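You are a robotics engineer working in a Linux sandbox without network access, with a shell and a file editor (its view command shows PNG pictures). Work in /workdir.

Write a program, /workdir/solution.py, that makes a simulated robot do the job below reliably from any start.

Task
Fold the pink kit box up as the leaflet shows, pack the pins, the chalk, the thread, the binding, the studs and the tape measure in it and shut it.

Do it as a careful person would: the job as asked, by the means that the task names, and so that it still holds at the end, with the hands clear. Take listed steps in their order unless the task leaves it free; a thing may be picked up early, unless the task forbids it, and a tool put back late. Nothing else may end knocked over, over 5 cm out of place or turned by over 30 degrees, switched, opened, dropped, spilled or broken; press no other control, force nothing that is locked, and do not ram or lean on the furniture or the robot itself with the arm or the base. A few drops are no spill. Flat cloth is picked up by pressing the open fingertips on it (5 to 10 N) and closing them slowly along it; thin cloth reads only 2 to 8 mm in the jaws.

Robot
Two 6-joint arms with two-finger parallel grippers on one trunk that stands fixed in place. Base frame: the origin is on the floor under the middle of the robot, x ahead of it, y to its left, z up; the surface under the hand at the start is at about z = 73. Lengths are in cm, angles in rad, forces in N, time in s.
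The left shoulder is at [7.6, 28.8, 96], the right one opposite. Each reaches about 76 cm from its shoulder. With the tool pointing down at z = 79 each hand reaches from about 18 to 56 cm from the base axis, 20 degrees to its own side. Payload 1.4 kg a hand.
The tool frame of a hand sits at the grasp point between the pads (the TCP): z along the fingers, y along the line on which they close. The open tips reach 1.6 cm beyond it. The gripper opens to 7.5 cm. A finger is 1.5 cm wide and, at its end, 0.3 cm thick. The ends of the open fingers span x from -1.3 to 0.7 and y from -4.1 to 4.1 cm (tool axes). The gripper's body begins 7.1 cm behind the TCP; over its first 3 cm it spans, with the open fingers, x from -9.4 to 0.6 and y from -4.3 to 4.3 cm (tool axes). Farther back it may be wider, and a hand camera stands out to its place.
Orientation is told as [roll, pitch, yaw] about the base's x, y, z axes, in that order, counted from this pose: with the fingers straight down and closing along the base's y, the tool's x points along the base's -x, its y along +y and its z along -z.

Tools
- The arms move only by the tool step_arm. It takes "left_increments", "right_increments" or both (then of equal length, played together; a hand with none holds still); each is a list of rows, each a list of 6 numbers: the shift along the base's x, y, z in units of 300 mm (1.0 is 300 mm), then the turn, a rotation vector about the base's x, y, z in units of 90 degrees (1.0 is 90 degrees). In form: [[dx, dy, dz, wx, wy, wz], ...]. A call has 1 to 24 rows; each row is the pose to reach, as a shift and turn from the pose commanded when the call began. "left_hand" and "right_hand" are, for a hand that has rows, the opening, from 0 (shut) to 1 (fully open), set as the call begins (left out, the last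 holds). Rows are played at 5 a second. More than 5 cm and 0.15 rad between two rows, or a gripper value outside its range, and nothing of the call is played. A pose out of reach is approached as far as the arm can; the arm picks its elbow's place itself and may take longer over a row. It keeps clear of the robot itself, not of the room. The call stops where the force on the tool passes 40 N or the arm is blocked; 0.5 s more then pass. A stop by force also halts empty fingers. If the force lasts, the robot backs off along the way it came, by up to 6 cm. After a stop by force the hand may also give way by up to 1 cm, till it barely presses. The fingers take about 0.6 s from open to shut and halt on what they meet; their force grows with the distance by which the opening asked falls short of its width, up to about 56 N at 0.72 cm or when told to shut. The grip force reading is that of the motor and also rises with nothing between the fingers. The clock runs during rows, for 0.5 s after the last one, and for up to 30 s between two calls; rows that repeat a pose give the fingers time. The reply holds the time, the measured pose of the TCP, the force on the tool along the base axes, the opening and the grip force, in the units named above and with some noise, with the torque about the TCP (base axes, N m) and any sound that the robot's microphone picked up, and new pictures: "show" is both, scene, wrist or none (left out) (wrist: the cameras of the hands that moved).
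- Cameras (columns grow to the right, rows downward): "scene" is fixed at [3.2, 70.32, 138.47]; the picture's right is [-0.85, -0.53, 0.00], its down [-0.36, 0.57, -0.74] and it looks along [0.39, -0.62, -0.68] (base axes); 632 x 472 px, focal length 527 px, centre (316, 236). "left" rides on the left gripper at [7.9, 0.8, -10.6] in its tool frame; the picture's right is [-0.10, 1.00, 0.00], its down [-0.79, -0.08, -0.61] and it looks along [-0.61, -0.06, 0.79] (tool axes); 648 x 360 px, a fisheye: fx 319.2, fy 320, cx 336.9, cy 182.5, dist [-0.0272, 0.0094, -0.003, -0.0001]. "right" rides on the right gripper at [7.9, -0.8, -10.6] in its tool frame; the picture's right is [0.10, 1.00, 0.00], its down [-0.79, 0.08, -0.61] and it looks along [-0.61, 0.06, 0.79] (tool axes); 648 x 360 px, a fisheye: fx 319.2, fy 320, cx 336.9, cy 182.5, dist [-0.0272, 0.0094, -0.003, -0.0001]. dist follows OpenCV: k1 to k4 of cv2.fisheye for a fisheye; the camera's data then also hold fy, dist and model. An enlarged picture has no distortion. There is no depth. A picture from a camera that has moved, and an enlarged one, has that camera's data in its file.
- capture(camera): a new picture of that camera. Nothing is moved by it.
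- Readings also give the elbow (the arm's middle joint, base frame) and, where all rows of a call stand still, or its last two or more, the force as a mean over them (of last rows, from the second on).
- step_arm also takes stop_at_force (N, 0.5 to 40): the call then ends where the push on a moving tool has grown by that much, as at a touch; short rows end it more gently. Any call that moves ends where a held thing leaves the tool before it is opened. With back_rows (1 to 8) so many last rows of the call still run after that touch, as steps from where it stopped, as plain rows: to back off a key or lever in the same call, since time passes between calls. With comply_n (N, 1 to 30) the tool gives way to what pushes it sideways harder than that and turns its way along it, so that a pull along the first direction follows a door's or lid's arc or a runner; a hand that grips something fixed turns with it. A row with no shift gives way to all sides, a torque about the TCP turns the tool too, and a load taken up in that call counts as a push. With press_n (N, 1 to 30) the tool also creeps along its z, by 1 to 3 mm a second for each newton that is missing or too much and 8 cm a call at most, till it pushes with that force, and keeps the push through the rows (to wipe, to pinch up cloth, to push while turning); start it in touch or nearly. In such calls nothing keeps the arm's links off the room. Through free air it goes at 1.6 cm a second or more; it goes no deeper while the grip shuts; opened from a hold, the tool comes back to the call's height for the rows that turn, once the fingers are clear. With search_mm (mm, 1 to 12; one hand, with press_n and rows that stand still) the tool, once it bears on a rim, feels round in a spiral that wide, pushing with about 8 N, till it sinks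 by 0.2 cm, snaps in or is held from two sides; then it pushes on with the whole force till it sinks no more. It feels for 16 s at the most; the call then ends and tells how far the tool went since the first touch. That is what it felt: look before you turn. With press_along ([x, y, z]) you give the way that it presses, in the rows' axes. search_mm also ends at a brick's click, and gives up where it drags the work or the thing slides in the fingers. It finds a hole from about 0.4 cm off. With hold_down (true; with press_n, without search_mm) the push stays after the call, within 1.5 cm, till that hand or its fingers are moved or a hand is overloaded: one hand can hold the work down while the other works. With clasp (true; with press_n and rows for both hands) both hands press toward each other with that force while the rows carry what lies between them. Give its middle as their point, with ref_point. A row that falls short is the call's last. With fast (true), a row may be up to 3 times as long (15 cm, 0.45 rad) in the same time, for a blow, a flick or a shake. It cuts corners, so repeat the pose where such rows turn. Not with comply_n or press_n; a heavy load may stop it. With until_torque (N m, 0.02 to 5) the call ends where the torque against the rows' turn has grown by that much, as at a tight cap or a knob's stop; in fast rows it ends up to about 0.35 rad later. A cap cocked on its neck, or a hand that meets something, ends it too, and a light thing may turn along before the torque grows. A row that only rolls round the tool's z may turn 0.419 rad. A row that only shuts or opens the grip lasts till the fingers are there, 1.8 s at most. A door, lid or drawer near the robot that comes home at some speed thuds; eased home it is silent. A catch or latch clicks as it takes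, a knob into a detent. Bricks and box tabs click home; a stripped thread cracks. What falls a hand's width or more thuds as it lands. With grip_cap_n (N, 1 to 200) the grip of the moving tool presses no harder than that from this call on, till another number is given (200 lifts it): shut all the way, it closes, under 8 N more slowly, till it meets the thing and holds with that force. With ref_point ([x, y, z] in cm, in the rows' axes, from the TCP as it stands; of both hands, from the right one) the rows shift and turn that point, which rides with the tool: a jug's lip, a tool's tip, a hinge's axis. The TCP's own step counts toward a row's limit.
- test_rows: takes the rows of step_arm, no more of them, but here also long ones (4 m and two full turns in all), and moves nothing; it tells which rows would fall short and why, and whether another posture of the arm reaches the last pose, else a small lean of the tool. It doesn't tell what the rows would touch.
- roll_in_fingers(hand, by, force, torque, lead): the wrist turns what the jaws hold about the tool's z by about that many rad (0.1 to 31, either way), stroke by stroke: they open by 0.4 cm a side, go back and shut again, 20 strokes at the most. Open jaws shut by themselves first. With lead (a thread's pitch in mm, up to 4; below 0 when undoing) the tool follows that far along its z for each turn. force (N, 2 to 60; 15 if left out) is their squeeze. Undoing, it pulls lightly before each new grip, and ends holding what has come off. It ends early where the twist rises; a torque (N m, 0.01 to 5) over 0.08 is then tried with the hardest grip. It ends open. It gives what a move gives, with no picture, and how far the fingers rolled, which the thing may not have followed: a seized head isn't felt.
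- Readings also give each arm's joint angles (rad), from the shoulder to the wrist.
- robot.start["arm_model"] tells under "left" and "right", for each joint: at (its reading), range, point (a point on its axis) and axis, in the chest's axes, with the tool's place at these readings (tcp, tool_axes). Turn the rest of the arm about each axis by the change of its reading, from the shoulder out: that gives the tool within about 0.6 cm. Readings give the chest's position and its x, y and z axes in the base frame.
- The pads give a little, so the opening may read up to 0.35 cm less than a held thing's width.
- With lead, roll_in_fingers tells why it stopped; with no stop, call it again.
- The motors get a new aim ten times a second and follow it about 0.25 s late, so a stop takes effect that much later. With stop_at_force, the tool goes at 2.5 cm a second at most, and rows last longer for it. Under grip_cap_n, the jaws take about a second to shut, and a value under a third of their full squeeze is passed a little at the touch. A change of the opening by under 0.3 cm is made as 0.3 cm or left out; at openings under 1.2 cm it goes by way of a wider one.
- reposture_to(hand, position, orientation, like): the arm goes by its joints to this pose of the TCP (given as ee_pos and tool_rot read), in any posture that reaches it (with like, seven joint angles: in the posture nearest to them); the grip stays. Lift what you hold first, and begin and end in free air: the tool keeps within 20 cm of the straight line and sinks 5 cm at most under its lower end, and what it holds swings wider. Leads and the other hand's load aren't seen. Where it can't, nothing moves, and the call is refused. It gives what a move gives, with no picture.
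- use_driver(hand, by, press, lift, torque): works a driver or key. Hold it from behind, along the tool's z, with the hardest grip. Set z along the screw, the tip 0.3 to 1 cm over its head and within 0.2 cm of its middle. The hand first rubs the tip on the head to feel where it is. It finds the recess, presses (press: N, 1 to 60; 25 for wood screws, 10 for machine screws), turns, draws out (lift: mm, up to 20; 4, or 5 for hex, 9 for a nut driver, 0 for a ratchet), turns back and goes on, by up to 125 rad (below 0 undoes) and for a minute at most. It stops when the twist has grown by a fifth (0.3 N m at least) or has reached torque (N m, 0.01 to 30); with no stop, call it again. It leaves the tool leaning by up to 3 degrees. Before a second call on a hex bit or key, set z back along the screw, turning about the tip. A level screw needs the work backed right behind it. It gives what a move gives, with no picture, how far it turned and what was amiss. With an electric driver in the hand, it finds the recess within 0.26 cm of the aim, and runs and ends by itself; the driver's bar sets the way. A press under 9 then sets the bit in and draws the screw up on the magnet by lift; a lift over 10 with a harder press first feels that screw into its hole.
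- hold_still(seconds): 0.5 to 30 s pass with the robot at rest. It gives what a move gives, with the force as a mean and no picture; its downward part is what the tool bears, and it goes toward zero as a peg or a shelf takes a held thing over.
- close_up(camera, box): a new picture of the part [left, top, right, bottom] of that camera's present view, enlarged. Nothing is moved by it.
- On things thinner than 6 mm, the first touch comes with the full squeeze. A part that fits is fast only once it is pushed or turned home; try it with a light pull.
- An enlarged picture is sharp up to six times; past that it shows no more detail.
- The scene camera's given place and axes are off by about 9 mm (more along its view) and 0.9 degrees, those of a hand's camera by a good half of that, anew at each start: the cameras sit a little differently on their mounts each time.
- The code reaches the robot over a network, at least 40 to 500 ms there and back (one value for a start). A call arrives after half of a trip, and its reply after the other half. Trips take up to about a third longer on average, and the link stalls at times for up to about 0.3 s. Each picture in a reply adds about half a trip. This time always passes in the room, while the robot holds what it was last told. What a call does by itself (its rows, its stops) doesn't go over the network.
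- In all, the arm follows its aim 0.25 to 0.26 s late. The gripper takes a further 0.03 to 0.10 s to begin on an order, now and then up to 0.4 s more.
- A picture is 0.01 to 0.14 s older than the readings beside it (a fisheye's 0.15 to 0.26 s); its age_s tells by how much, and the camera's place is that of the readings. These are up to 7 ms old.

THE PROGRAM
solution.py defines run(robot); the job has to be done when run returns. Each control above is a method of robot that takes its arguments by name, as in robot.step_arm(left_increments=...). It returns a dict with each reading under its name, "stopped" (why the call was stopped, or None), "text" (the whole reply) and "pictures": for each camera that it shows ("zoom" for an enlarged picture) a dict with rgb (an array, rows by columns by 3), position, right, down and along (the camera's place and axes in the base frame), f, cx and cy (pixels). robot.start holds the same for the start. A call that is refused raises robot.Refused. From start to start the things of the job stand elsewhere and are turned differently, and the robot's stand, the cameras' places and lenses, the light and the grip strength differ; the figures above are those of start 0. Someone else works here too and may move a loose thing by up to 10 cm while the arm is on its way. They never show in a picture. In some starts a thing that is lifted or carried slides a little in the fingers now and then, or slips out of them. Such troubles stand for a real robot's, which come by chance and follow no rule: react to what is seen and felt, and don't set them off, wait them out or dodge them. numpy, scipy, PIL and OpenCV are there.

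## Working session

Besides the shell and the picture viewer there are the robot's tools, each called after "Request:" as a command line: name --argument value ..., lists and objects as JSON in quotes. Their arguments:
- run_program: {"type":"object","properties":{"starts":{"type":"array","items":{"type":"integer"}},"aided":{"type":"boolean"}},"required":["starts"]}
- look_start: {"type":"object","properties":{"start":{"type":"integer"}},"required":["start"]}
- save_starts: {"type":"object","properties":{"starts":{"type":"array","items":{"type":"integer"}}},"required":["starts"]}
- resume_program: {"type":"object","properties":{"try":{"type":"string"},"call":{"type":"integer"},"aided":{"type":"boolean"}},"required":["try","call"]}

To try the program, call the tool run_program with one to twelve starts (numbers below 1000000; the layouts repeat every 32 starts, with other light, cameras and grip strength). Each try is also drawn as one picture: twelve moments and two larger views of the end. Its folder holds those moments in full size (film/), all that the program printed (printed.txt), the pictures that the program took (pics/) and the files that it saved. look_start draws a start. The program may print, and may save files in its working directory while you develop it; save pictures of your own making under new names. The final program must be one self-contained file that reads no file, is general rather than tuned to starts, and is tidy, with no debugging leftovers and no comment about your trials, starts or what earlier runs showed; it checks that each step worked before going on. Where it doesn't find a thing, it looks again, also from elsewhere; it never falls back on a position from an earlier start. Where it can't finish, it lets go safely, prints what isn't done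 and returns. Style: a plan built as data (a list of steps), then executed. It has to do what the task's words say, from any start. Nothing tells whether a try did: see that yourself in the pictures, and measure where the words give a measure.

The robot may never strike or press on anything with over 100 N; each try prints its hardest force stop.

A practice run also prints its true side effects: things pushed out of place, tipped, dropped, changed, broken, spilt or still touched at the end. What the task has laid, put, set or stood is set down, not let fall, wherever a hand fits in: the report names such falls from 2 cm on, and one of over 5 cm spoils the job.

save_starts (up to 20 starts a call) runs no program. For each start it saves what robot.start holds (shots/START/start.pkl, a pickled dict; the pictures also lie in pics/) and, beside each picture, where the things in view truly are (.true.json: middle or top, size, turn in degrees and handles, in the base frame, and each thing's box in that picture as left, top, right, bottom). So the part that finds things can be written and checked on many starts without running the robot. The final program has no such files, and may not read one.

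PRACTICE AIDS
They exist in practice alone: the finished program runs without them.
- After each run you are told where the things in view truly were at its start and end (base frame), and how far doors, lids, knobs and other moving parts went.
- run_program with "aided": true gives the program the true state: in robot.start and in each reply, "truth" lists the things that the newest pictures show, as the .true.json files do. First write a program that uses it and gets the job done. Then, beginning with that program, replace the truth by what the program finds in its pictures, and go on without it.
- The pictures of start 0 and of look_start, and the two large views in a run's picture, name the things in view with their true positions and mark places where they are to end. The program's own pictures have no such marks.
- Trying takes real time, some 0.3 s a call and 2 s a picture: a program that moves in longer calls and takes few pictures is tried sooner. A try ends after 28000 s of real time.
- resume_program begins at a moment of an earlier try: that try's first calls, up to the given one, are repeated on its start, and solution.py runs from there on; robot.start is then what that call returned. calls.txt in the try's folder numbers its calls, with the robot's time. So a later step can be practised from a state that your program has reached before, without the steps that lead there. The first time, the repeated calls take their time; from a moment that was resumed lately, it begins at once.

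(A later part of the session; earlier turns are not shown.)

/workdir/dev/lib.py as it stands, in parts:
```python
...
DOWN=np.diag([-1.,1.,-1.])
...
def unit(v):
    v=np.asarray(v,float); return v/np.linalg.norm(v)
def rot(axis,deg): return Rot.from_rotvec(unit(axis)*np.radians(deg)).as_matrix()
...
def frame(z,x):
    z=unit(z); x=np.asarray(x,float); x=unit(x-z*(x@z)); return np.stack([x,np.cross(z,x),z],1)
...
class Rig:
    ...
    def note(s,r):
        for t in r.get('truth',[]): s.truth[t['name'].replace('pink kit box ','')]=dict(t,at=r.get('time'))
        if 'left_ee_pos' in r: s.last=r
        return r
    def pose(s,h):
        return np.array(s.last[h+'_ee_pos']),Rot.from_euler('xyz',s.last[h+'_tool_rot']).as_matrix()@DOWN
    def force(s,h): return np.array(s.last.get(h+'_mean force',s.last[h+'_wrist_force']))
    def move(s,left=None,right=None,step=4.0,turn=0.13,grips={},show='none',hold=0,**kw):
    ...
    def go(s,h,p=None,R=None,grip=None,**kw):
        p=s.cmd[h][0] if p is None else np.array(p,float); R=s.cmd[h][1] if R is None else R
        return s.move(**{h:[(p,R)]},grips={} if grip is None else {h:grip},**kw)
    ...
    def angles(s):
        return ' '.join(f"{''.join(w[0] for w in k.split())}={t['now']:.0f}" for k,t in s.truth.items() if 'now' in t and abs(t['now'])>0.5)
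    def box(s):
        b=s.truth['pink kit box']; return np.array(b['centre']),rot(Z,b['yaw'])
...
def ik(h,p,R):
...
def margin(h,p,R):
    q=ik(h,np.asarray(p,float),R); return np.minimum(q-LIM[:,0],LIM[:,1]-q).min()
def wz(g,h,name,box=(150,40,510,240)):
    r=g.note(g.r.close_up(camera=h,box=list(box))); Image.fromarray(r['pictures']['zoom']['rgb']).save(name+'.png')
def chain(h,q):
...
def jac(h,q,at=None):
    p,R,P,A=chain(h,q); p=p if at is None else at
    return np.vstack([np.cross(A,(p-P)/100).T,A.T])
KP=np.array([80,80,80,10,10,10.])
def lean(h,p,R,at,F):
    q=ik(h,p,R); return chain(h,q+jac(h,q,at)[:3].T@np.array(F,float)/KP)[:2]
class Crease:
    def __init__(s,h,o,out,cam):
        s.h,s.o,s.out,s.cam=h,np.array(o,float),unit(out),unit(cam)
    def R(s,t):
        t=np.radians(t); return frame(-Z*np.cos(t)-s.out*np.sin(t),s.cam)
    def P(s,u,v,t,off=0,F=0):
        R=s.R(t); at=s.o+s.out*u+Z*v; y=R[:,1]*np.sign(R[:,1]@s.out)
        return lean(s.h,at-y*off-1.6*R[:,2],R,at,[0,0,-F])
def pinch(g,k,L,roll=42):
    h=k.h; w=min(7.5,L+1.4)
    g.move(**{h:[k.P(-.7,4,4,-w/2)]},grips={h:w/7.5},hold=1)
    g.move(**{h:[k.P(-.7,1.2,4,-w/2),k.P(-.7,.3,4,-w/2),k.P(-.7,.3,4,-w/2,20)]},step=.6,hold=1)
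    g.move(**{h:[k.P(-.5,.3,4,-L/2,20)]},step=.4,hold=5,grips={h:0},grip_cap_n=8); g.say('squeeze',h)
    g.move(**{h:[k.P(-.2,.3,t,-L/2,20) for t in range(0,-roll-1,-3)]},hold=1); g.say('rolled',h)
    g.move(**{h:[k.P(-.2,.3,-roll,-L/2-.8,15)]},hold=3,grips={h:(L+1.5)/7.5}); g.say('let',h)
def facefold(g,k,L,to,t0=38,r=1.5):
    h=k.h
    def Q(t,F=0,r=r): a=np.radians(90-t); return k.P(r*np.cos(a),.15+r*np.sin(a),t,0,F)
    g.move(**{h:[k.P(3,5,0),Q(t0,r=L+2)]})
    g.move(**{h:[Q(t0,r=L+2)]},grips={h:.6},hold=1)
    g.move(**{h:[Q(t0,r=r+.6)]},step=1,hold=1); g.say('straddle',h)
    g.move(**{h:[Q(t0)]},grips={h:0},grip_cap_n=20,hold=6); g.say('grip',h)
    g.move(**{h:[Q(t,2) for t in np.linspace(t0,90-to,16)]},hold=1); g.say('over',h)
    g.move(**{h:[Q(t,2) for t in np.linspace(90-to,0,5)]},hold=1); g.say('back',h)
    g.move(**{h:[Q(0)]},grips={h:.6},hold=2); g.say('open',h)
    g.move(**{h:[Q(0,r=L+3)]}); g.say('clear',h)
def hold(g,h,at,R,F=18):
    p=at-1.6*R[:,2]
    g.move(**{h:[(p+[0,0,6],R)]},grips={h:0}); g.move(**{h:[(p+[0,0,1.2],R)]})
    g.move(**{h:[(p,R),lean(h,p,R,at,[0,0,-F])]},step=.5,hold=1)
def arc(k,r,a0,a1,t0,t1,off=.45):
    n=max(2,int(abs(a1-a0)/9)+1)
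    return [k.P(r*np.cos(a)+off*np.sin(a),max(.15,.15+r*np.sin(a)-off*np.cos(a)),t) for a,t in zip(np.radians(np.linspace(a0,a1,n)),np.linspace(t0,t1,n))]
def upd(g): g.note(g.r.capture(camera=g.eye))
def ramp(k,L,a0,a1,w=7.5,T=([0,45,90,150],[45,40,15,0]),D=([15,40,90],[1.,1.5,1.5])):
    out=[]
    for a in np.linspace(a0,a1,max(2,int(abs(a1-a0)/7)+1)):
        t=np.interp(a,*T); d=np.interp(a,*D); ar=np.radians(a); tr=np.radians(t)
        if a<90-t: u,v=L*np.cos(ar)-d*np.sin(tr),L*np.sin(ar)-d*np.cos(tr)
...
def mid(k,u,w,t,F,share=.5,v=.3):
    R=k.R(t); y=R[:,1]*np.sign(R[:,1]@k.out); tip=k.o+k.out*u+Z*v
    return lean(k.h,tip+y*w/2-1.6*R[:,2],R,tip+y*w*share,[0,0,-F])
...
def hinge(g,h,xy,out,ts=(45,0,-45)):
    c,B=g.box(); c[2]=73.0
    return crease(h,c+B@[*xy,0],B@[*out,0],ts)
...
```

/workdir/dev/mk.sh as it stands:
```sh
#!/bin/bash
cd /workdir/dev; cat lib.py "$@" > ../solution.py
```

Request:
run_program --starts '[28]' --aided true

```text
start 28: the program ran to its end; ended at 2 s after 1 calls; force stops 0; side effects: none; picture: runs/020_start28/film.png
truly, at the start (base frame, cm): pink kit box middle [32.7, 8.0, 73.1], turned -87.0 degrees; pins middle [40.3, -15.1, 74.8], turned -32.0 degrees; pink kit box inside top [32.9, 8.1, 73.3], turned -87.0 degrees; chalk middle [42.8, -28.0, 74.7], turned -42.0 degrees; thread middle [29.7, -29.7, 74.8], turned -28.0 degrees; binding middle [37.5, -35.3, 74.8], turned -39.0 degrees; studs middle [48.1, -20.7, 74.8], turned -36.0 degrees; tape measure middle [35.2, -22.5, 74.8], turned -36.0 degrees; pink kit box front wall middle [22.2, 7.4, 73.1], turned to -0.0 degrees (shut 90.0, open 0.0); pink kit box right front ear middle [22.8, -5.6, 73.1], turned to -0.0 degrees (shut 90.0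, open 0.0); small work board middle [38.9, -25.2, 73.4], turned -36.0 degrees; pink kit box right side middle [33.5, -5.0, 73.1], turned to 0.0 degrees (shut 90.0, open 0.0); pink kit box wall top middle [19.4, 7.3, 73.1], turned to -0.0 degrees (shut 90.0, open 0.0); pink kit box inner wall middle [16.7, 7.1, 73.1], turned to -0.0 degrees (shut 90.0, open 0.0); pink kit box back wall middle [43.3, 8.7, 73.1], turned to -0.0 degrees (shut 90.0, open 0.0); pink kit box right back ear middle [44.0, -4.4, 73.1], turned to 0.0 degrees (shut 90.0, open 0.0)
truly, at the end (base frame, cm): pink kit box middle [32.7, 8.0, 73.1], turned -87.0 degrees; pins middle [40.3, -15.1, 74.8], turned -32.0 degrees; pink kit box inside top [32.9, 8.1, 73.3], turned -87.0 degrees; chalk middle [42.8, -28.0, 74.7], turned -42.0 degrees; thread middle [29.7, -29.7, 74.8], turned -28.0 degrees; binding middle [37.5, -35.3, 74.8], turned -39.0 degrees; studs middle [48.1, -20.7, 74.8], turned -36.0 degrees; tape measure middle [35.2, -22.5, 74.8], turned -36.0 degrees; small work board middle [38.9, -25.2, 73.4], turned -36.0 degrees; pink kit box right side middle [33.5, -5.0, 73.1], turned to 0.0 degrees (shut 90.0, open 0.0); pink kit box right front ear middle [22.8, -5.6, 73.1], turned to -0.0 degrees (shut 90.0, open 0.0); pink kit box left side middle [31.9, 21.1, 73.1], turned to 0.0 degrees (shut 90.0, open 0.0); pink kit box left front ear middle [21.2, 20.4, 73.1], turned to -0.0 degrees (shut 90.0, open 0.0); pink kit box left back ear middle [42.4, 21.7, 73.1], turned to 0.0 degrees (shut 90.0, open 0.0); pink kit box right back ear middle [44.0, -4.4, 73.1], turned to 0.0 degrees (shut 90.0, open 0.0); pink kit box left lid wing middle [52.9, 21.3, 73.1], turned to 0.0 degrees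 (shut 90.0, open 0.0)
truly, parts that move: pink kit box front wall turns from 90 (shut) to 0 (open) degrees: -0 at the start, -0 to -0 on the way, -0 at the end; pink kit box right front ear turns from 90 (shut) to 0 (open) degrees: -0 at the start, -0 to -0 on the way, -0 at the end; pink kit box right side turns from 90 (shut) to 0 (open) degrees: 0 at the start, 0 to 0 on the way, 0 at the end; pink kit box wall top turns from 90 (shut) to 0 (open) degrees: -0 at the start, -0 to -0 on the way, -0 at the end; pink kit box inner wall turns from 90 (shut) to 0 (open) degrees: -0 at the start, -0 to -0 on the way, -0 at the end; pink kit box back wall turns from 90 (shut) to 0 (open) degrees: -0 at the start, -0 to -0 on the way, -0 at the end; pink kit box right back ear turns from 90 (shut) to 0 (open) degrees: 0 at the start, 0 to 0 on the way, 0 at the end; pink kit box left side turns from 90 (shut) to 0 (open) degrees: 0 at the start, 0 to 0 on the way, 0 at the end
margins [-0.41 -1.52]
LIMIT right [32.58 -9.24 84.9 ] [0.64 0.21 2.14 0.78 1.53 3.08]
QUIT
```

```bash
cd /workdir/dev; cat > t2.py <<'EOF'
from lib import *
def ok(poses,h='left'): return min(margin(h,*p) for p in poses)
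def Q(k,t,F=0,r=2.2):
    R=k.R(t); o=k.o+.15*Z
    return lean(k.h,o-(r+1.6)*R[:,2],R,o,[0,0,-F])
def pre(k): return [mid(k,-1,6,2.5,0,v=8)]+[k.P(-1,.3,-t,-3,F) for t in(0,20,40) for F in(0,26)]
def fa(k): return [k.P(6.6,4,45,1.75),k.P(6.6,.5,45,1.75)]+[Q(k,t,6) for t in(45,30,0,-25,-45)]+[Q(k,0,0,7)]
for name,f in(('pre',pre),('face',fa),('both',lambda k:pre(k)+fa(k))):
  print(name,' out-direction relative to radial -180..165 step 15; A/B cam side, # both')
  for r in range(16,58,3):
    s=''
    for gdeg in range(-180,180,15):
        out=rot(Z,gdeg)@[1,0,0]
        m=[]
        for c in(1,-1):
            try: m.append(ok(f(Crease('left',[6+r,30,73],out,c*np.cross(Z,out))))>.06)
            except Exception: m.append(False)
        s+=' '+'.AB#'[m[0]+2*m[1]]
    print(r,s)
EOF
python3 t2.py 2>/dev/null
```

```text
pre  out-direction relative to radial -180..165 step 15; A/B cam side, # both
16  # # B B B B B B B B . . . . . A A A A A A A A #
19  # # # B B B B B B B B . . . A A A A A A A A # #
22  # # # B B B B B B B B . . . A A A A A A A A # #
25  # # # B B B B B B B B B . A A A A A A A A A # #
28  # # # B B B B B B B B B # A A A A A A A A A # #
31  # # B B B B B B B B B # # # A A A A A A A A A #
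34  . . . B B B B B B B B # # # A A A A A A A A . .
37  . . . . B B B B B B B # # # A A A A A A A . . .
40  . . . . . B B B B B B # # # A A A A A A . . . .
43  # . B B . . B B B B B # # # A A A A A . . A A .
46  . . . . . . B B B B B # # # A A A A A . . . . .
49  . . . . . . . . . . . A . B . . . . . . . . . .
52  . . . . . . . . . . . . . . . . . . . . . . . .
55  . . . . . . . . . . . . . . . . . . . . . . . .
face  out-direction relative to radial -180..165 step 15; A/B cam side, # both
16  . . . B B B B B B B B . . . A A A A A A A A . .
19  . . B B B B B B B B B . . . A A A A A A A A A .
22  . . B B B B B B B B . . . . . A A A A A A A A .
25  . . B B B B B B B . . . . . . . A A A A A A A .
28  . . B B B B B B . . . . . . . . . A A A A A A .
31  . . . B B B B B . . . . . . . . . A A A A A . .
34  . . . . B B B . . . . . . . . . . . A A A . . .
37  . B . . . B B . . . . . . . . . . . A A . . . A
40  . A . B . . B . . . . . . . . . . . A . . A . B
43  . . . . . . . . . . . . . . . . . . . . . . . .
46  # B . B . . . . . . . . . . . . . . . . . A . A
49  . . . . . . . . . . . . . . . . . . . . . . . .
52  . . . . . . . . . . . . . . . . . . . . . . . .
55  . . . . . . . . . . . . . . . . . . . . . . . .
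both  out-direction relative to radial -180..165 step 15; A/B cam side, # both
16  . . . B B B B B B B . . . . . A A A A A A A . .
19  . . B B B B B B B B B . . . A A A A A A A A A .
22  . . B B B B B B B B . . . . . A A A A A A A A .
25  . . B B B B B B B . . . . . . . A A A A A A A .
28  . . B B B B B B . . . . . . . . . A A A A A A .
31  . . . B B B B B . . . . . . . . . A A A A A . .
34  . . . . B B B . . . . . . . . . . . A A A . . .
37  . . . . . B B . . . . . . . . . . . A A . . . .
40  . . . . . . B . . . . . . . . . . . A . . . . .
43  . . . . . . . . . . . . . . . . . . . . . . . .
46  . . . . . . . . . . . . . . . . . . . . . . . .
49  . . . . . . . . . . . . . . . . . . . . . . . .
52  . . . . . . . . . . . . . . . . . . . . . . . .
55  . . . . . . . . . . . . . . . . . . . . . . . .
```

```bash
cd /workdir/dev; python3 - <<'EOF'
s=open('lib.py').read()
s+='''
def tips(g,k):
    p,R=g.pose(k.h); w=g.last[k.h+'_grip_width']; y=R[:,1]*np.sign(R[:,1]@k.out); a=p+1.6*R[:,2]-y*w/2-k.o
    return f'in u={a@k.out:.2f} v={a[2]:.2f} t={np.degrees(np.arcsin(y[2])):.0f} w={w} G={g.last[k.h+"_grasp_force"]} Fo={g.force(k.h)@k.out:.1f} Fz={g.force(k.h)[2]:.1f}'
def tell(g,k,tag,look=True):
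    if look: upd(g)
    b=g.truth['pink kit box']; print(tag,tips(g,k),'|',b['centre'][:2],b['yaw'],g.angles())
def ratchet(g,k,L,d=1.0,top=45,F=26,caps=(14,16,22,30,30),wide=7.0,extra=0):
    h=k.h; w=min(7.5,L+d+1.2); u=L+.8-w; W=lambda:g.last[h+'_grip_width']
    g.move(**{h:[mid(k,u,w,2.5,0,v=8)]},grips={h:w/7.5})
    g.move(**{h:[mid(k,u,w,2.5,0,v=1.2)]})
    g.move(**{h:[mid(k,u,w,2.5,0),mid(k,u,w,2.5,8)]},step=.5,hold=1)
    g.move(**{h:[mid(k,-d,L+d,2.5,8)]},hold=3,grips={h:(L+d-.1)/7.5},grip_cap_n=20)
    g.move(**{h:[mid(k,-d,L+d,2.5,F,.3)]},step=.8); w=L+d
    for i,cap in enumerate(caps):
        g.move(**{h:[mid(k,-d,w,2.5 if i==0 else -2,F,.3 if i==0 else 0)]},hold=3,grips={h:0},grip_cap_n=cap); tell(g,k,'squeeze')
        for a,b in((2,top/2),(top/2,top)):
            w=W(); g.move(**{h:[k.P(-d,.3,-t,-w/2,F) for t in np.linspace(a,b,5)]},hold=1); tell(g,k,'rolled')
        if W()<.8: break
        w=W(); g.move(**{h:[k.P(-d,.3,-top,-wide/2,F*.7)]},hold=1,grips={h:wide/7.5})
        g.move(**{h:[k.P(-d,.3,-t,-wide/2,F*.7) for t in np.linspace(top,2,7)]}); tell(g,k,'back')
    g.move(**{h:[k.P(-d,.3,-t,-W()/2,F*.5) for t in np.linspace(top,0,7)]}); tell(g,k,'up')
    g.move(**{h:[k.P(-d,.3,0,-1.5,F*.5)]},hold=2,grips={h:3/7.5})
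    g.move(**{h:[k.P(-d-1,1.5,0,-1.5,0),k.P(-d-1,7,0,-1.5,0)]},step=2); tell(g,k,'let')
'''
open('lib.py','w').write(s)
EOF
cat > e9.py <<'EOF'
def main(g):
    g.go('right',[25,-38,100.],DOWN)
    for h,s,to in(('left',1,43),('left',-1,48)):
        k=hinge(g,h,(10.65*s,0),(s,0),(0,-45))
        ratchet(g,k,4.82,top=to); wz(g,h,'z%d'%s)
        g.go(h,g.cmd[h][0]+3*Z)
EOF
./mk.sh e9.py
```

```text
(no output)
```

Request:
run_program --starts '[28]' --aided true

```text
start 28: the program ran to its end; ended at 94 s after 82 calls; force stops 2, the hardest at 40 N; side effects: none; picture: runs/021_start28/film.png
truly, at the start (base frame, cm): pink kit box middle [32.7, 8.0, 73.1], turned -87.0 degrees; pins middle [40.3, -15.1, 74.8], turned -32.0 degrees; pink kit box inside top [32.9, 8.1, 73.3], turned -87.0 degrees; chalk middle [42.8, -28.0, 74.7], turned -42.0 degrees; thread middle [29.7, -29.7, 74.8], turned -28.0 degrees; binding middle [37.5, -35.3, 74.8], turned -39.0 degrees; studs middle [48.1, -20.7, 74.8], turned -36.0 degrees; tape measure middle [35.2, -22.5, 74.8], turned -36.0 degrees; pink kit box front wall middle [22.2, 7.4, 73.1], turned to -0.0 degrees (shut 90.0, open 0.0); pink kit box right front ear middle [22.8, -5.6, 73.1], turned to -0.0 degrees (shut 90.0, open 0.0); small work board middle [38.9, -25.2, 73.4], turned -36.0 degrees; pink kit box right side middle [33.5, -5.0, 73.1], turned to 0.0 degrees (shut 90.0, open 0.0); pink kit box wall top middle [19.4, 7.3, 73.1], turned to -0.0 degrees (shut 90.0, open 0.0); pink kit box inner wall middle [16.7, 7.1, 73.1], turned to -0.0 degrees (shut 90.0, open 0.0); pink kit box back wall middle [43.3, 8.7, 73.1], turned to -0.0 degrees (shut 90.0, open 0.0); pink kit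 box right back ear middle [44.0, -4.4, 73.1], turned to 0.0 degrees (shut 90.0, open 0.0)
truly, at the end (base frame, cm): pink kit box middle [33.0, 8.6, 73.1], turned -87.0 degrees; pins middle [40.3, -15.1, 74.8], turned -32.0 degrees; pink kit box inside top [33.1, 8.6, 73.3], turned -87.0 degrees; chalk middle [42.8, -28.0, 74.7], turned -42.0 degrees; thread middle [29.7, -29.7, 74.8], turned -28.0 degrees; binding middle [37.5, -35.3, 74.8], turned -39.0 degrees; studs middle [48.1, -20.7, 74.8], turned -36.0 degrees; tape measure middle [35.2, -22.5, 74.8], turned -36.0 degrees; pink kit box left side middle [32.3, 21.7, 73.2], turned to 0.1 degrees (shut 90.0, open 0.0); pink kit box left back ear middle [42.8, 22.2, 73.2], turned to 0.6 degrees (shut 90.0, open 0.0); pink kit box left front ear middle [21.6, 21.1, 73.2], turned to 0.3 degrees (shut 90.0, open 0.0); pink kit box back wall middle [43.5, 9.1, 73.2], turned to 0.0 degrees (shut 90.0, open 0.0); pink kit box front wall middle [22.4, 8.1, 73.2], turned to 0.2 degrees (shut 90.0, open 0.0); pink kit box wall top middle [19.7, 8.0, 73.2], turned to -0.1 degrees (shut 90.0, open 0.0); pink kit box inner wall middle [17.0, 7.8, 73.2], turned to -0.1 degrees (shut 90.0, open 0.0); pink kit box left lid wing middle [53.3, 21.7, 73.2], turned to 0.0 degrees (shut 90.0, open 0.0)
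truly, parts that move: pink kit box front wall turns from 90 (shut) to 0 (open) degrees: -0 at the start, -0 to 0.6 on the way, 0.2 at the end; pink kit box right front ear turns from 90 (shut) to 0 (open) degrees: -0 at the start, -0 to 0.7 on the way, 0.7 at the end; pink kit box right side turns from 90 (shut) to 0 (open) degrees: 0 at the start, -0.1 to 85.7 on the way, 16 at the end; pink kit box wall top turns from 90 (shut) to 0 (open) degrees: -0 at the start, -0.1 to -0 on the way, -0.1 at the end; pink kit box inner wall turns from 90 (shut) to 0 (open) degrees: -0 at the start, -0.1 to -0 on the way, -0.1 at the end; pink kit box back wall turns from 90 (shut) to 0 (open) degrees: -0 at the start, -0 to 0.5 on the way, 0 at the end; pink kit box right back ear turns from 90 (shut) to 0 (open) degrees: 0 at the start, 0 to 0.4 on the way, 0.4 at the end; pink kit box left front ear turns from 90 (shut) to 0 (open) degrees: -0 at the start, -0 to 0.3 on the way, 0.3 at the end
lled in u=-0.10 v=0.01 t=43 w=4.35 G=14.9 Fo=7.0 Fz=20.4 | [32.9, 8.5] -87.0 rs=56
back in u=0.38 v=0.23 t=6 w=6.92 G=0.0 Fo=-2.4 Fz=16.7 | [32.9, 8.6] -87.0 rs=23
squeeze in u=0.32 v=0.10 t=5 w=4.46 G=9.0 Fo=4.0 Fz=22.8 | [32.9, 8.5] -87.0 rs=22
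rolled in u=-0.07 v=0.01 t=23 w=4.35 G=19.7 Fo=4.0 Fz=22.5 | [32.9, 8.5] -87.0 rs=40
rolled in u=-0.14 v=0.05 t=43 w=4.2 G=19.0 Fo=6.9 Fz=21.1 | [32.9, 8.5] -87.0 rs=62
back in u=0.03 v=0.22 t=5 w=6.97 G=0.1 Fo=-2.7 Fz=18.0 | [33.0, 8.7] -87.0 fw=1 rs=28
squeeze in u=0.21 v=0.16 t=5 w=4.06 G=23.9 Fo=2.5 Fz=23.0 | [33.0, 8.7] -87.0 fw=1 rs=30
rolled in u=0.07 v=0.47 t=23 w=3.51 G=26.5 Fo=4.3 Fz=22.8 | [33.0, 8.7] -87.0 fw=1 rs=53
rolled in u=-0.44 v=1.01 t=43 w=2.35 G=19.2 Fo=-0.1 Fz=27.0 | [33.0, 8.7] -87.0 fw=1 rs=86
STOP stopped in row 2 (left hand): the force on the tool passed its limit at 40 N (the readings are from after the stop); the commanded pose is now the measured one
back in u=-0.66 v=0.12 t=-0 w=4.37 G=1.8 Fo=-5.5 Fz=20.5 | [33.0, 8.7] -87.0 
squeeze in u=-0.00 v=-0.11 t=-0 w=0.22 G=8.9 Fo=1.7 Fz=27.6 | [33.0, 8.7] -87.0 rfe=1 rs=2
rolled in u=-0.31 v=-0.26 t=21 w=0.0 G=38.8 Fo=3.1 Fz=27.6 | [33.0, 8.7] -87.0 rfe=1 rs=4
rolled in u=-0.42 v=-0.54 t=41 w=0.0 G=38.3 Fo=4.1 Fz=25.6 | [33.0, 8.7] -87.0 rfe=1 rs=14
up in u=0.02 v=0.21 t=1 w=0.0 G=38.2 Fo=-2.0 Fz=15.1 | [33.0, 8.7] -87.0 rfe=1 rs=12
let in u=-3.06 v=5.83 t=-4 w=3.0 G=0.1 Fo=-0.4 Fz=-0.5 | [33.0, 8.2] -87.0 rfe=1 rs=16
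margins [ 0.32 -0.55]
STOP stopped in row 1 (left hand): the force on the tool passed its limit at 40 N (the readings are from after the stop); the commanded pose is now the measured one
squeeze in u=-0.19 v=0.15 t=-1 w=5.16 G=0.1 Fo=0.8 Fz=31.6 | [32.9, 8.5] -87.0 rfe=1 rs=16 lbe=1
rolled in u=-0.58 v=0.06 t=25 w=5.34 G=0.2 Fo=1.6 Fz=26.6 | [32.9, 8.5] -87.0 rfe=1 rs=16 lbe=1
rolled in u=-0.92 v=-0.04 t=48 w=5.26 G=0.0 Fo=2.2 Fz=26.9 | [32.9, 8.5] -87.0 rfe=1 rs=16 lbe=1
back in u=-0.15 v=-0.01 t=5 w=6.94 G=0.0 Fo=-0.4 Fz=17.7 | [32.9, 8.5] -87.0 rfe=1 rs=16 lbe=1
squeeze in u=-0.11 v=-0.08 t=3 w=4.4 G=0.1 Fo=1.8 Fz=25.8 | [32.9, 8.5] -87.0 rfe=1 rs=16 lbe=1
rolled in u=-0.31 v=0.12 t=23 w=1.19 G=0.1 Fo=-1.0 Fz=21.1 | [32.9, 8.6] -87.0 rfe=1 rs=16 lbe=1
rolled in u=-0.77 v=-0.15 t=47 w=0.0 G=9.0 Fo=2.3 Fz=25.4 | [33.0, 8.7] -87.0 rfe=1 rs=16 lbe=1
up in u=-0.07 v=0.11 t=3 w=0.0 G=9.0 Fo=0.5 Fz=15.1 | [33.0, 8.7] -87.0 rfe=1 rs=16 lbe=1
let in u=-1.42 v=6.37 t=1 w=3.0 G=0.1 Fo=0.5 Fz=-2.5 | [33.0, 8.6] -87.0 rfe=1 rs=16 lbe=1
```

```bash
cd /workdir; head -12 runs/021*/printed.txt | cut -c1-150; cat runs/021*/calls.txt | head -30 | cut -c1-200; grep -i -m3 'side effect' -r runs/021*/*.txt
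```

```text
margins [-0.14  0.73]
squeeze in u=-0.44 v=0.04 t=-2 w=5.68 G=13.4 Fo=1.4 Fz=24.3 | [32.8, 8.3] -87.0 rs=1
rolled in u=-0.84 v=0.03 t=20 w=5.5 G=10.9 Fo=3.8 Fz=23.1 | [32.8, 8.3] -87.0 rs=29
rolled in u=-0.86 v=-0.04 t=40 w=3.13 G=0.0 Fo=3.5 Fz=19.8 | [32.8, 8.2] -87.0 rs=14
back in u=-0.25 v=0.19 t=4 w=6.96 G=0.0 Fo=-2.5 Fz=16.4 | [32.8, 8.2] -87.0 rs=14
squeeze in u=-0.47 v=0.06 t=5 w=5.52 G=14.1 Fo=2.7 Fz=24.1 | [32.8, 8.2] -87.0 rs=18
rolled in u=-0.30 v=0.02 t=22 w=4.96 G=9.5 Fo=3.0 Fz=22.6 | [32.8, 8.2] -87.0 rs=37
rolled in u=-0.10 v=0.01 t=43 w=4.35 G=14.9 Fo=7.0 Fz=20.4 | [32.9, 8.5] -87.0 rs=56
back in u=0.38 v=0.23 t=6 w=6.92 G=0.0 Fo=-2.4 Fz=16.7 | [32.9, 8.6] -87.0 rs=23
squeeze in u=0.32 v=0.10 t=5 w=4.46 G=9.0 Fo=4.0 Fz=22.8 | [32.9, 8.5] -87.0 rs=22
rolled in u=-0.07 v=0.01 t=23 w=4.35 G=19.7 Fo=4.0 Fz=22.5 | [32.9, 8.5] -87.0 rs=40
rolled in u=-0.14 v=0.05 t=43 w=4.2 G=19.0 Fo=6.9 Fz=21.1 | [32.9, 8.5] -87.0 rs=62
1 1.4 s step_arm
2 2.8 s step_arm
3 3.8 s step_arm
4 6.2 s step_arm
5 8.2 s step_arm
6 10.2 s step_arm
7 16.4 s step_arm
8 16.5 s capture
9 18.9 s step_arm
10 19.0 s capture
11 20.9 s step_arm
12 21.0 s capture
13 22.2 s step_arm
14 24.3 s step_arm
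15 24.4 s capture
16 26.0 s step_arm
17 26.1 s capture
18 28.1 s step_arm
19 28.2 s capture
20 30.6 s step_arm
21 30.7 s capture
22 31.9 s step_arm
23 34.0 s step_arm
24 34.0 s capture
25 35.5 s step_arm
26 35.6 s capture
27 37.9 s step_arm
28 38.0 s capture
29 39.9 s step_arm
30 40.0 s capture
```

```bash
cd /workdir/dev
cat > e10.py <<'EOF'
def main(g):
    g.go('right',[25,-38,100.],DOWN)
    c,B=g.box(); c[2]=73.3
    def show(tag,h):
        upd(g); b=g.truth['pink kit box']; print(tag,'tip',g.pose(h)[0]+1.6*g.pose(h)[1][:,2],'F',g.force(h),'M',g.last[h+'_moment'],b['centre'][:2],b['yaw'])
    at=c+[0,3,0]; hold(g,'left',at,DOWN,20); p=at+1.6*Z; show('held','left')
    for fy in(4,8,12,16):
        g.move(left=[lean('left',p,DOWN,at,[0,fy,-20])],step=.7,hold=3); show('drag%d'%fy,'left')
    g.move(left=[lean('left',p,DOWN,at,[0,0,-20])],step=1,hold=2); show('relax','left')
    g.go('left',p+[0,0,5],DOWN); upd(g); c,B=g.box(); c[2]=73.3
    hold(g,'right',c+B@[8,20,0],rot(Z,40)@rot([0,1,0],-25)@DOWN,24)
    at=c+B@[-5,-3,0]; hold(g,'left',at,DOWN,12); p=at+1.6*Z; show('held','left')
    for fy in(3,6,9,12,15,18):
        g.move(left=[lean('left',p,DOWN,at,[-fy,0,-12])],step=.7,hold=3); show('drag%d'%fy,'left')
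        g.note(g.r.hold_still(seconds=5)); show('   +5s','left')
EOF
./mk.sh e10.py
```

```text
(no output)
```

Request:
run_program --starts '[28]' --aided true

```text
start 28: the program ran to its end; ended at 77 s after 49 calls; force stops 0; side effects: none; picture: runs/022_start28/film.png
truly, at the start (base frame, cm): pink kit box middle [32.7, 8.0, 73.1], turned -87.0 degrees; pins middle [40.3, -15.1, 74.8], turned -32.0 degrees; pink kit box inside top [32.9, 8.1, 73.3], turned -87.0 degrees; chalk middle [42.8, -28.0, 74.7], turned -42.0 degrees; thread middle [29.7, -29.7, 74.8], turned -28.0 degrees; binding middle [37.5, -35.3, 74.8], turned -39.0 degrees; studs middle [48.1, -20.7, 74.8], turned -36.0 degrees; tape measure middle [35.2, -22.5, 74.8], turned -36.0 degrees; pink kit box front wall middle [22.2, 7.4, 73.1], turned to -0.0 degrees (shut 90.0, open 0.0); pink kit box right front ear middle [22.8, -5.6, 73.1], turned to -0.0 degrees (shut 90.0, open 0.0); small work board middle [38.9, -25.2, 73.4], turned -36.0 degrees; pink kit box right side middle [33.5, -5.0, 73.1], turned to 0.0 degrees (shut 90.0, open 0.0); pink kit box wall top middle [19.4, 7.3, 73.1], turned to -0.0 degrees (shut 90.0, open 0.0); pink kit box inner wall middle [16.7, 7.1, 73.1], turned to -0.0 degrees (shut 90.0, open 0.0); pink kit box back wall middle [43.3, 8.7, 73.1], turned to -0.0 degrees (shut 90.0, open 0.0); pink kit box right back ear middle [44.0, -4.4, 73.1], turned to 0.0 degrees (shut 90.0, open 0.0)
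truly, at the end (base frame, cm): pink kit box middle [28.1, 13.1, 73.1], turned -87.0 degrees; pins middle [40.3, -15.1, 74.8], turned -32.0 degrees; chalk middle [42.8, -28.0, 74.7], turned -42.0 degrees; thread middle [29.7, -29.7, 74.8], turned -28.0 degrees; binding middle [37.5, -35.3, 74.8], turned -39.0 degrees; studs middle [48.1, -20.7, 74.8], turned -36.0 degrees; tape measure middle [35.2, -22.5, 74.8], turned -36.0 degrees; pink kit box left front ear middle [16.7, 25.7, 73.2], turned to 0.0 degrees (shut 90.0, open 0.0); pink kit box right lid wing middle [49.5, 2.1, 73.2], turned to 0.0 degrees (shut 90.0, open 0.0); pink kit box front wall middle [17.5, 12.6, 73.1], turned to 0.0 degrees (shut 90.0, open 0.0); pink kit box wall top middle [14.7, 12.5, 73.2], turned to -0.0 degrees (shut 90.0, open 0.0); pink kit box lid middle [48.7, 14.1, 73.2], turned to -0.0 degrees (shut 90.0, open 0.0); pink kit box left side middle [27.4, 26.2, 73.2], turned to 0.3 degrees (shut 90.0, open 0.0); pink kit box lid flap middle [58.2, 14.6, 73.1], turned to 0.0 degrees (shut 90.0, open 0.0); pink kit box right back ear middle [39.2, 0.6, 73.2], turned to 0.3 degrees (shut 90.0, open 0.0); pink kit box back wall middle [38.6, 13.6, 73.2], turned to 0.0 degrees (shut 90.0, open 0.0)
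truly, parts that move: pink kit box front wall turns from 90 (shut) to 0 (open) degrees: -0 at the start, -0 to 0.1 on the way, 0 at the end; pink kit box right front ear turns from 90 (shut) to 0 (open) degrees: -0 at the start, -0 to 0.2 on the way, 0.2 at the end; pink kit box right side turns from 90 (shut) to 0 (open) degrees: 0 at the start, 0 to 0.3 on the way, 0.3 at the end; pink kit box wall top turns from 90 (shut) to 0 (open) degrees: -0 at the start, -0 to -0 on the way, -0 at the end; pink kit box inner wall turns from 90 (shut) to 0 (open) degrees: -0 at the start, -0 to -0 on the way, -0 at the end; pink kit box back wall turns from 90 (shut) to 0 (open) degrees: -0 at the start, -0 to 0.1 on the way, 0 at the end; pink kit box right back ear turns from 90 (shut) to 0 (open) degrees: 0 at the start, 0 to 0.3 on the way, 0.3 at the end; pink kit box left front ear turns from 90 (shut) to 0 (open) degrees: -0 at the start, -0 to -0 on the way, 0 at the end
held tip [32.78 11.06 73.07] F [-0.7  0.6 18. ] M [0.05, -0.03, 0.01] [32.7, 8.0] -87.0
drag4 tip [32.71 11.18 73.07] F [-0.38 -3.89 18.01] M [-0.09, -0.05, 0.03] [32.7, 8.0] -87.0
drag8 tip [32.37 11.49 72.99] F [-0.03 -7.7  18.37] M [-0.22, -0.04, -0.02] [32.7, 8.1] -87.0
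drag12 tip [32.33 13.95 73.04] F [ 1.06 -7.79 18.36] M [-0.26, -0.04, 0.04] [32.6, 10.1] -87.0
drag16 tip [31.6  17.88 73.14] F [ 2.08 -6.31 17.86] M [-0.27, -0.11, 0.03] [31.8, 13.7] -89.0
relax tip [32.05 17.03 73.11] F [ 1.79  7.19 19.21] M [0.2, -0.14, 0.0] [31.8, 13.7] -89.0
['right hand out of reach, approached as far as the arm can: row 1 (row 1: the arm would meet the other arm; short by 1.8 cm and 0.0 rad)']
['right hand out of reach, approached as far as the arm can: row 2 (row 2: the arm would meet the other arm; short by 0.6 cm and 0.0 rad)']
['right hand out of reach, approached as far as the arm can: row 1 (row 1: the arm would meet the other arm; short by 0.4 cm and 0.017 rad)']
held tip [28.47 17.66 73.17] F [-0.9  0.  10.9] M [0.03, -0.05, -0.01] [31.5, 12.5] -88.0
drag3 tip [28.23 17.66 73.17] F [ 3.47  0.07 11.3 ] M [0.01, -0.06, 0.0] [31.5, 12.5] -88.0
   +5s tip [28.22 17.66 73.17] F [ 3.37 -0.14 11.48] M [0.02, -0.1, -0.05] [31.5, 12.5] -88.0
drag6 tip [26.76 17.78 73.24] F [4.79 0.   8.7 ] M [0.0, -0.16, 0.01] [30.5, 12.6] -88.0
   +5s tip [26.74 17.79 73.24] F [4.21 0.22 9.47] M [-0.06, -0.17, 0.0] [30.5, 12.6] -88.0
drag9 tip [21.46 19.47 73.33] F [0.09 0.08 3.28] M [-0.02, -0.05, 0.04] [28.3, 13.1] -87.0
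   +5s tip [21.44 19.48 73.32] F [ 0.55 -0.23  3.43] M [0.0, -0.06, -0.04] [28.3, 13.1] -87.0
drag12 tip [18.2 20.5 73.9] F [0.5  0.09 0.67] M [0.01, -0.03, 0.0] [28.1, 13.1] -87.0
   +5s tip [18.15 20.5  73.91] F [-0.1   0.19  0.73] M [-0.03, -0.03, 0.03] [28.1, 13.1] -87.0
drag15 tip [15.92 21.09 74.88] F [-0.3   0.2   0.97] M [-0.01, -0.01, 0.0] [28.1, 13.1] -87.0
   +5s tip [15.91 21.1  74.88] F [-0.32  0.14  0.61] M [0.02, -0.08, 0.0] [28.1, 13.1] -87.0
["left hand out of reach, approached as far as the arm can: row 2 (row 2: the arm would meet the robot's body; short by 0.5 cm and 0.017 rad)"]
drag18 tip [15.23 21.28 75.22] F [ 0.3 -0.3  0.7] M [0.04, -0.04, 0.01] [28.1, 13.1] -87.0
   +5s tip [15.2  21.27 75.22] F [0.01 0.16 0.47] M [0.02, -0.03, 0.0] [28.1, 13.1] -87.0
```

```bash
cd /workdir/dev
cat > t2.py <<'EOF'
from lib import *
def ok(poses,h='left'): return min(margin(h,*p) for p in poses)
def pose(k,t,psi,r=2.6,F=0):
    R=k.R(t); R=R@rot([0,1,0],psi); o=k.o+.15*Z
    at=o-r*k.R(t)[:,2]
    return lean(k.h,at-1.6*R[:,2],R,o,[0,0,-F])
for name,ts in(('grab35',(35,20,0)),('grab45',(45,30,15,0)),('end',(0,-25,-45)),('both35',(35,20,0,-25,-45))):
  print(name)
  for r in range(19,56,3):
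    s=''
    for gdeg in range(0,181,15):
        out=rot(Z,gdeg)@[1,0,0]; best='  .'
        for psi in(0,10,-10,20,-20,30,-30):
            m=max(ok([pose(Crease('left',[6+r,30,73],out,c*np.cross(Z,out)),t,psi,F=5) for t in ts]) for c in(1,-1))
            if m>.06: best='%3d'%psi; break
        s+=' '+best
    print(r,s)
EOF
python3 t2.py 2>/dev/null
```

```text
grab35
19    0   0   0   0   0   0   0   0   0   0   0  10  20
22    0   0   0   0   0   0   0   0   0   0   0  10  20
25    0   0   0   0   0   0   0   0   0   0   0   0  20
28    0   0   0   0   0   0   0   0   0   0   0   0   0
31    0   0   0   0   0   0   0   0   0   0   0   0   0
34    .   0   0   0   0   0   0   0   0   0   0   0   0
37  -30  30  10 -10   0   0   0   0   0   0   0   0   0
40    .  10  20 -20 -10   0   0   0   0   0   0   0   0
43    .   0 -10 -30 -20 -10   0   0   0   0   0   0   0
46    .  20  10 -30 -20 -10   0   0   0   0   0   0   0
49    .   0 -10   . -30  20  10   0   0   0   0   0   0
52    .  10   .   .   . -10 -20 -10 -10  10  10   0   0
55    . -10  10   . -30 -30 -20 -20 -20   0   0  10 -10
grab45
19    0   0   0   0   0   0   0   0   0   0   0  10  30
22    0   0   0   0   0   0   0   0   0   0   0  10  20
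25    0   0   0   0   0   0   0   0   0   0   0  10  20
28   10   0   0   0   0   0   0   0   0   0   0   0  20
31    .  20  10   0   0   0   0   0   0   0   0   0  10
34   20   .  20 -20   0   0   0   0   0   0   0   0   0
37    .   .  30 -10 -10   0   0   0   0   0   0   0   0
40    .   . -20   0 -20 -10   0   0   0   0   0   0   0
43    .   0 -30   . -20 -10   0   0   0   0   0   0   0
46    .  10  30 -30 -30 -20 -10   0   0   0   0   0   0
49    . -30  10   .   . -20 -10   0   0   0   0   0   0
52   20   0 -10   . -30 -30 -20 -10 -10 -10  10   0   0
55    . -30 -30   .   .   . -20 -20 -20   0   0  10 -10
end
19   30  10   0   0   0   0   0   0   0   0   0   0   0
22   20  10   0   0   0   0   0   0   0   0   0   0   0
25   20  10   0   0   0   0   0   0   0   0   0   0   0
28   20   0   0   0   0   0   0   0   0   0   0   0  10
31   10   0   0   0   0   0   0   0   0   0  10  20   .
34    0   0   0   0   0   0   0   0   0 -20  20   .  20
37    0   0   0   0   0   0   0   0 -10  10  10   0 -30
40    0   0   0   0   0   0   0 -10 -20   0 -10  10   .
43    0   0   0   0   0   0   0 -10 -20  20  10  20   .
46    0   0   0   0   0   0 -10 -20 -30   0   0 -10   0
49    0   0   0   0   0   0 -10 -10 -20   . -20  30   .
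52    0   0  10  10 -10 -10 -20 -30 -30  10   .   0 -10
55  -10  10   0   0 -20 -20 -20   . -20 -30   .  30   .
both35
19   30  10   0   0   0   0   0   0   0   0   0  10  20
22   20  10   0   0   0   0   0   0   0   0   0  10  20
25   20  10   0   0   0   0   0   0   0   0   0   0  20
28   20   0   0   0   0   0   0   0   0   0   0 -10  10
31   10   0   0   0   0   0   0   0   0   0  10  20   .
34    .   0   0   0   0   0   0   0   0 -20  20   .  20
37  -30  30  10 -10   0   0   0   0 -10  10  10   0 -30
40    .  10  20 -20 -10   0   0 -10 -20   0 -10  10   .
43    .   0 -10 -30 -20 -10   0 -10 -20  20  10  20   .
46    .  20  10 -30 -20 -10 -10 -20 -30   0   0 -10   0
49    .   0 -10   . -30 -20 -10 -10 -20   . -20  30   .
52    .  10   .   .   . -10 -20 -30 -30  10   .   0 -10
55    . -10  10   . -30 -30 -20   . -20 -30   .   .   .
```

```bash
cd /workdir/dev; cp lib.py lib_old.py; python3 - <<'EOF'
s=open('lib.py').read()
s=s[:s.index('def lean(')]
s+='''def lean(h,p,R,at,F):
    q=ik(h,p,R)
    if q[0]>8: return p,R
    return chain(h,q+jac(h,q,at)[:3].T@np.array(F,float)/KP)[:2]
def upd(g): g.note(g.r.capture(camera=g.eye))
class Crease:
    def __init__(s,h,o,out,side=1,psi=0):
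        s.h,s.o,s.out,s.side,s.psi=h,np.array(o,float),unit(out),side,psi
    def R0(s,t):
        t=np.radians(t); return frame(-Z*np.cos(t)-s.out*np.sin(t),s.side*np.cross(Z,s.out))
    def tip(s,u,v,t,off=0,F=0,H=0,share=0):
        R=s.R0(t)@rot([0,1,0],s.psi); at=s.o+s.out*u+Z*v; y=R[:,1]*np.sign(R[:,1]@s.out)
        return lean(s.h,at-y*off-1.6*R[:,2],R,at-2*share*y*off,-F*Z-H*s.out)
    def grip(s,a,r,F=0):
        R0=s.R0(90-a); R=R0@rot([0,1,0],s.psi); o=s.o+.15*Z
        return lean(s.h,o-r*R0[:,2]-1.6*R[:,2],R,o,-F*Z)
def hinge(g,h,xy,out,test,psis=(0,)):
    c,B=g.box(); c[2]=73.0; best=None
    for psi in psis:
        for side in(1,-1):
            k=Crease(h,c+B@[*xy,0],B@[*out,0],side,psi); m=min(margin(h,*p) for p in test(k))
            if best is None or m>best[0]: best=m,k
        if best[0]>.08: break
    print('margin',round(best[0],2),best[1].side,best[1].psi); return best[1]
def span(L,d,th,t):
    th,t=np.radians([th,t]); return d*np.cos(t)+L*np.cos(th-t)+.15*np.sin(th-t)
def stick(L,d,h,t):
    t=np.radians(t); return np.degrees(t+np.arcsin(np.clip((h+d*np.sin(t))/L,-1,1)))
def tell(g,k,tag,look=True):
    if look: upd(g)
    p,R=g.pose(k.h); w=g.last[k.h+'_grip_width']; y=R[:,1]*np.sign(R[:,1]@k.out); a=p+1.6*R[:,2]-y*w/2-k.o; b=g.truth['pink kit box']
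    print(tag,f'u={a@k.out:.2f} v={a[2]:.2f} t={np.degrees(np.arcsin(y[2])):.0f} w={w} G={g.last[k.h+"_grasp_force"]} Fo={g.force(k.h)@k.out:.1f} Fz={g.force(k.h)[2]:.1f}','|',b['centre'][:2],b['yaw'],g.angles())
def pinch(g,h,xy,out,L,rest=0,d=1.2,top=42,F=20,cap=8,H=3):
    k=hinge(g,h,xy,out,lambda k:[k.tip(-d,.3,-t,-3,f) for t in(0,top) for f in(0,F)])
    w1=span(L,d,rest,0); w=min(7.5,w1+1.3); u=w1-d+.8-w; hh=L*np.sin(np.radians(rest))
    g.move(**{h:[k.tip(u,9,2.5,-w/2)]},grips={h:w/7.5})
    g.move(**{h:[k.tip(u,1.2,2.5,-w/2)]})
    g.move(**{h:[k.tip(u,.3,2.5,-w/2),k.tip(u,.3,2.5,-w/2,8,share=.5)]},step=.5,hold=1)
    g.move(**{h:[k.tip(-d,.3,2.5,-w1/2,8,share=.5)]},hold=2,grips={h:(w1-.05)/7.5},grip_cap_n=20)
    g.move(**{h:[k.tip(-d,.3,2.5,-w1/2,F,H,share=.4)]},step=.8)
    g.move(**{h:[k.tip(-d,.3,2.5,-w1/2,F,H,share=.4)]},hold=2,grips={h:(w1-2.5)/7.5},grip_cap_n=cap); tell(g,k,'squeeze')
    g.move(**{h:[k.tip(-d,.3,-t,-span(L,d,stick(L,d,hh,t),t)/2,F,H) for t in np.linspace(0,top,8)]},hold=1); tell(g,k,'rolled')
    g.move(**{h:[k.tip(-d,.3,-top,-3.4,F*.6)]},hold=1,grips={h:6.8/7.5})
    g.move(**{h:[k.tip(-d,.3,-top,-3.4),k.tip(-d-1.5,2,-top,-3.4),k.tip(0,8,0)]},step=2); tell(g,k,'let')
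def grab(g,h,xy,out,L,rest,to,t0=40,w=2.8):
    k=hinge(g,h,xy,out,lambda k:[k.tip(L+1.5,3,t0,w/2)]+[k.grip(a,2.6,f) for a in(90-t0,90,to) for f in(0,5)],(0,10,-10,20,-20,30,-30))
    ue,ve=L*np.cos(np.radians(rest)),L*np.sin(np.radians(rest)); vo=max(.45+.75*abs(np.sin(np.radians(k.psi))),ve-2.2*np.cos(np.radians(t0))); uo=ue-(ve-vo)*np.tan(np.radians(t0))+.15
    k.r=L-(ve-vo)/np.cos(np.radians(t0))-.3
    g.move(**{h:[k.tip(ue+1.8,7,0,w/2),k.tip(ue+1.8,4,t0,w/2)]},grips={h:w/7.5})
    g.move(**{h:[k.tip(ue+1.8,vo+.8,t0,w/2)]})
    g.move(**{h:[k.tip(ue+1.2,vo,t0,w/2),k.tip(uo,vo,t0,w/2)]},step=.7,hold=1); tell(g,k,'under')
    g.move(**{h:[k.tip(uo,vo,t0,.7)]},grips={h:1.4/7.5},grip_cap_n=40,hold=1); tell(g,k,'near')
    g.move(**{h:[k.tip(uo,vo+.3,t0,.15)]},grips={h:0},hold=4); tell(g,k,'grip')
    g.move(**{h:[k.grip(90-t0,k.r,4)]},step=.6,hold=1); tell(g,k,'align')
    g.move(**{h:[k.grip(a,k.r,5) for a in np.linspace(90-t0,to,14)]},hold=1); tell(g,k,'over')
    return k
def drop(g,k,to,back=90,L=4.82):
    h=k.h
    g.move(**{h:[k.grip(a,k.r,3) for a in np.linspace(to,back,7)]},hold=1)
    g.move(**{h:[k.grip(back,k.r)]},grips={h:.4},hold=2)
    g.move(**{h:[k.grip(back,L+3)]}); tell(g,k,'clear')
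def carry(g,k,to,c1,yaw1,back=90):
    h=k.h
    g.move(**{h:[k.grip(a,k.r,3) for a in np.linspace(to,back,7)]},hold=1); upd(g)
    c,B=g.box(); c[2]=73; y0=g.truth['pink kit box']['yaw']; o=B.T@(k.o-c); out=B.T@k.out; ways=[]
    for s in np.linspace(0,1,8)[1:]:
        Bs=rot(Z,y0+s*(yaw1-y0)); k.o=c+s*(np.r_[c1,73]-c)+Bs@o; k.out=Bs@out; ways.append(k.grip(back,k.r+.15))
    g.move(**{h:ways},step=2,hold=1); drop(g,k,back,back)
def hold(g,h,at,R,F=18):
    p=at-1.6*R[:,2]
    g.move(**{h:[(p+[0,0,8],R)]},grips={h:0}); g.move(**{h:[(p+[0,0,1.2],R)]})
    g.move(**{h:[(p,R),lean(h,p,R,at,[0,0,-F])]},step=.5,hold=1)
def now(g,name): return g.truth[name]['now']
def flap(g,h,xy,out,L,name,to,need=20):
    rest=0
    for i in range(3):
        pinch(g,h,xy,out,L,rest); rest=now(g,name)
        if rest>=need: break
    return grab(g,h,xy,out,L,rest,to)
'''
open('lib.py','w').write(s)
EOF
cat > e11.py <<'EOF'
def main(g):
    g.go('right',[25,-38,100.],DOWN)
    k=flap(g,'left',(-10.65,0),(-1,0),4.82,'left side',133); carry(g,k,133,(35,13),-115)
    k=flap(g,'left',(10.65,0),(1,0),4.82,'right side',138); drop(g,k,138)
EOF
./mk.sh e11.py
```

```text
(no output)
```

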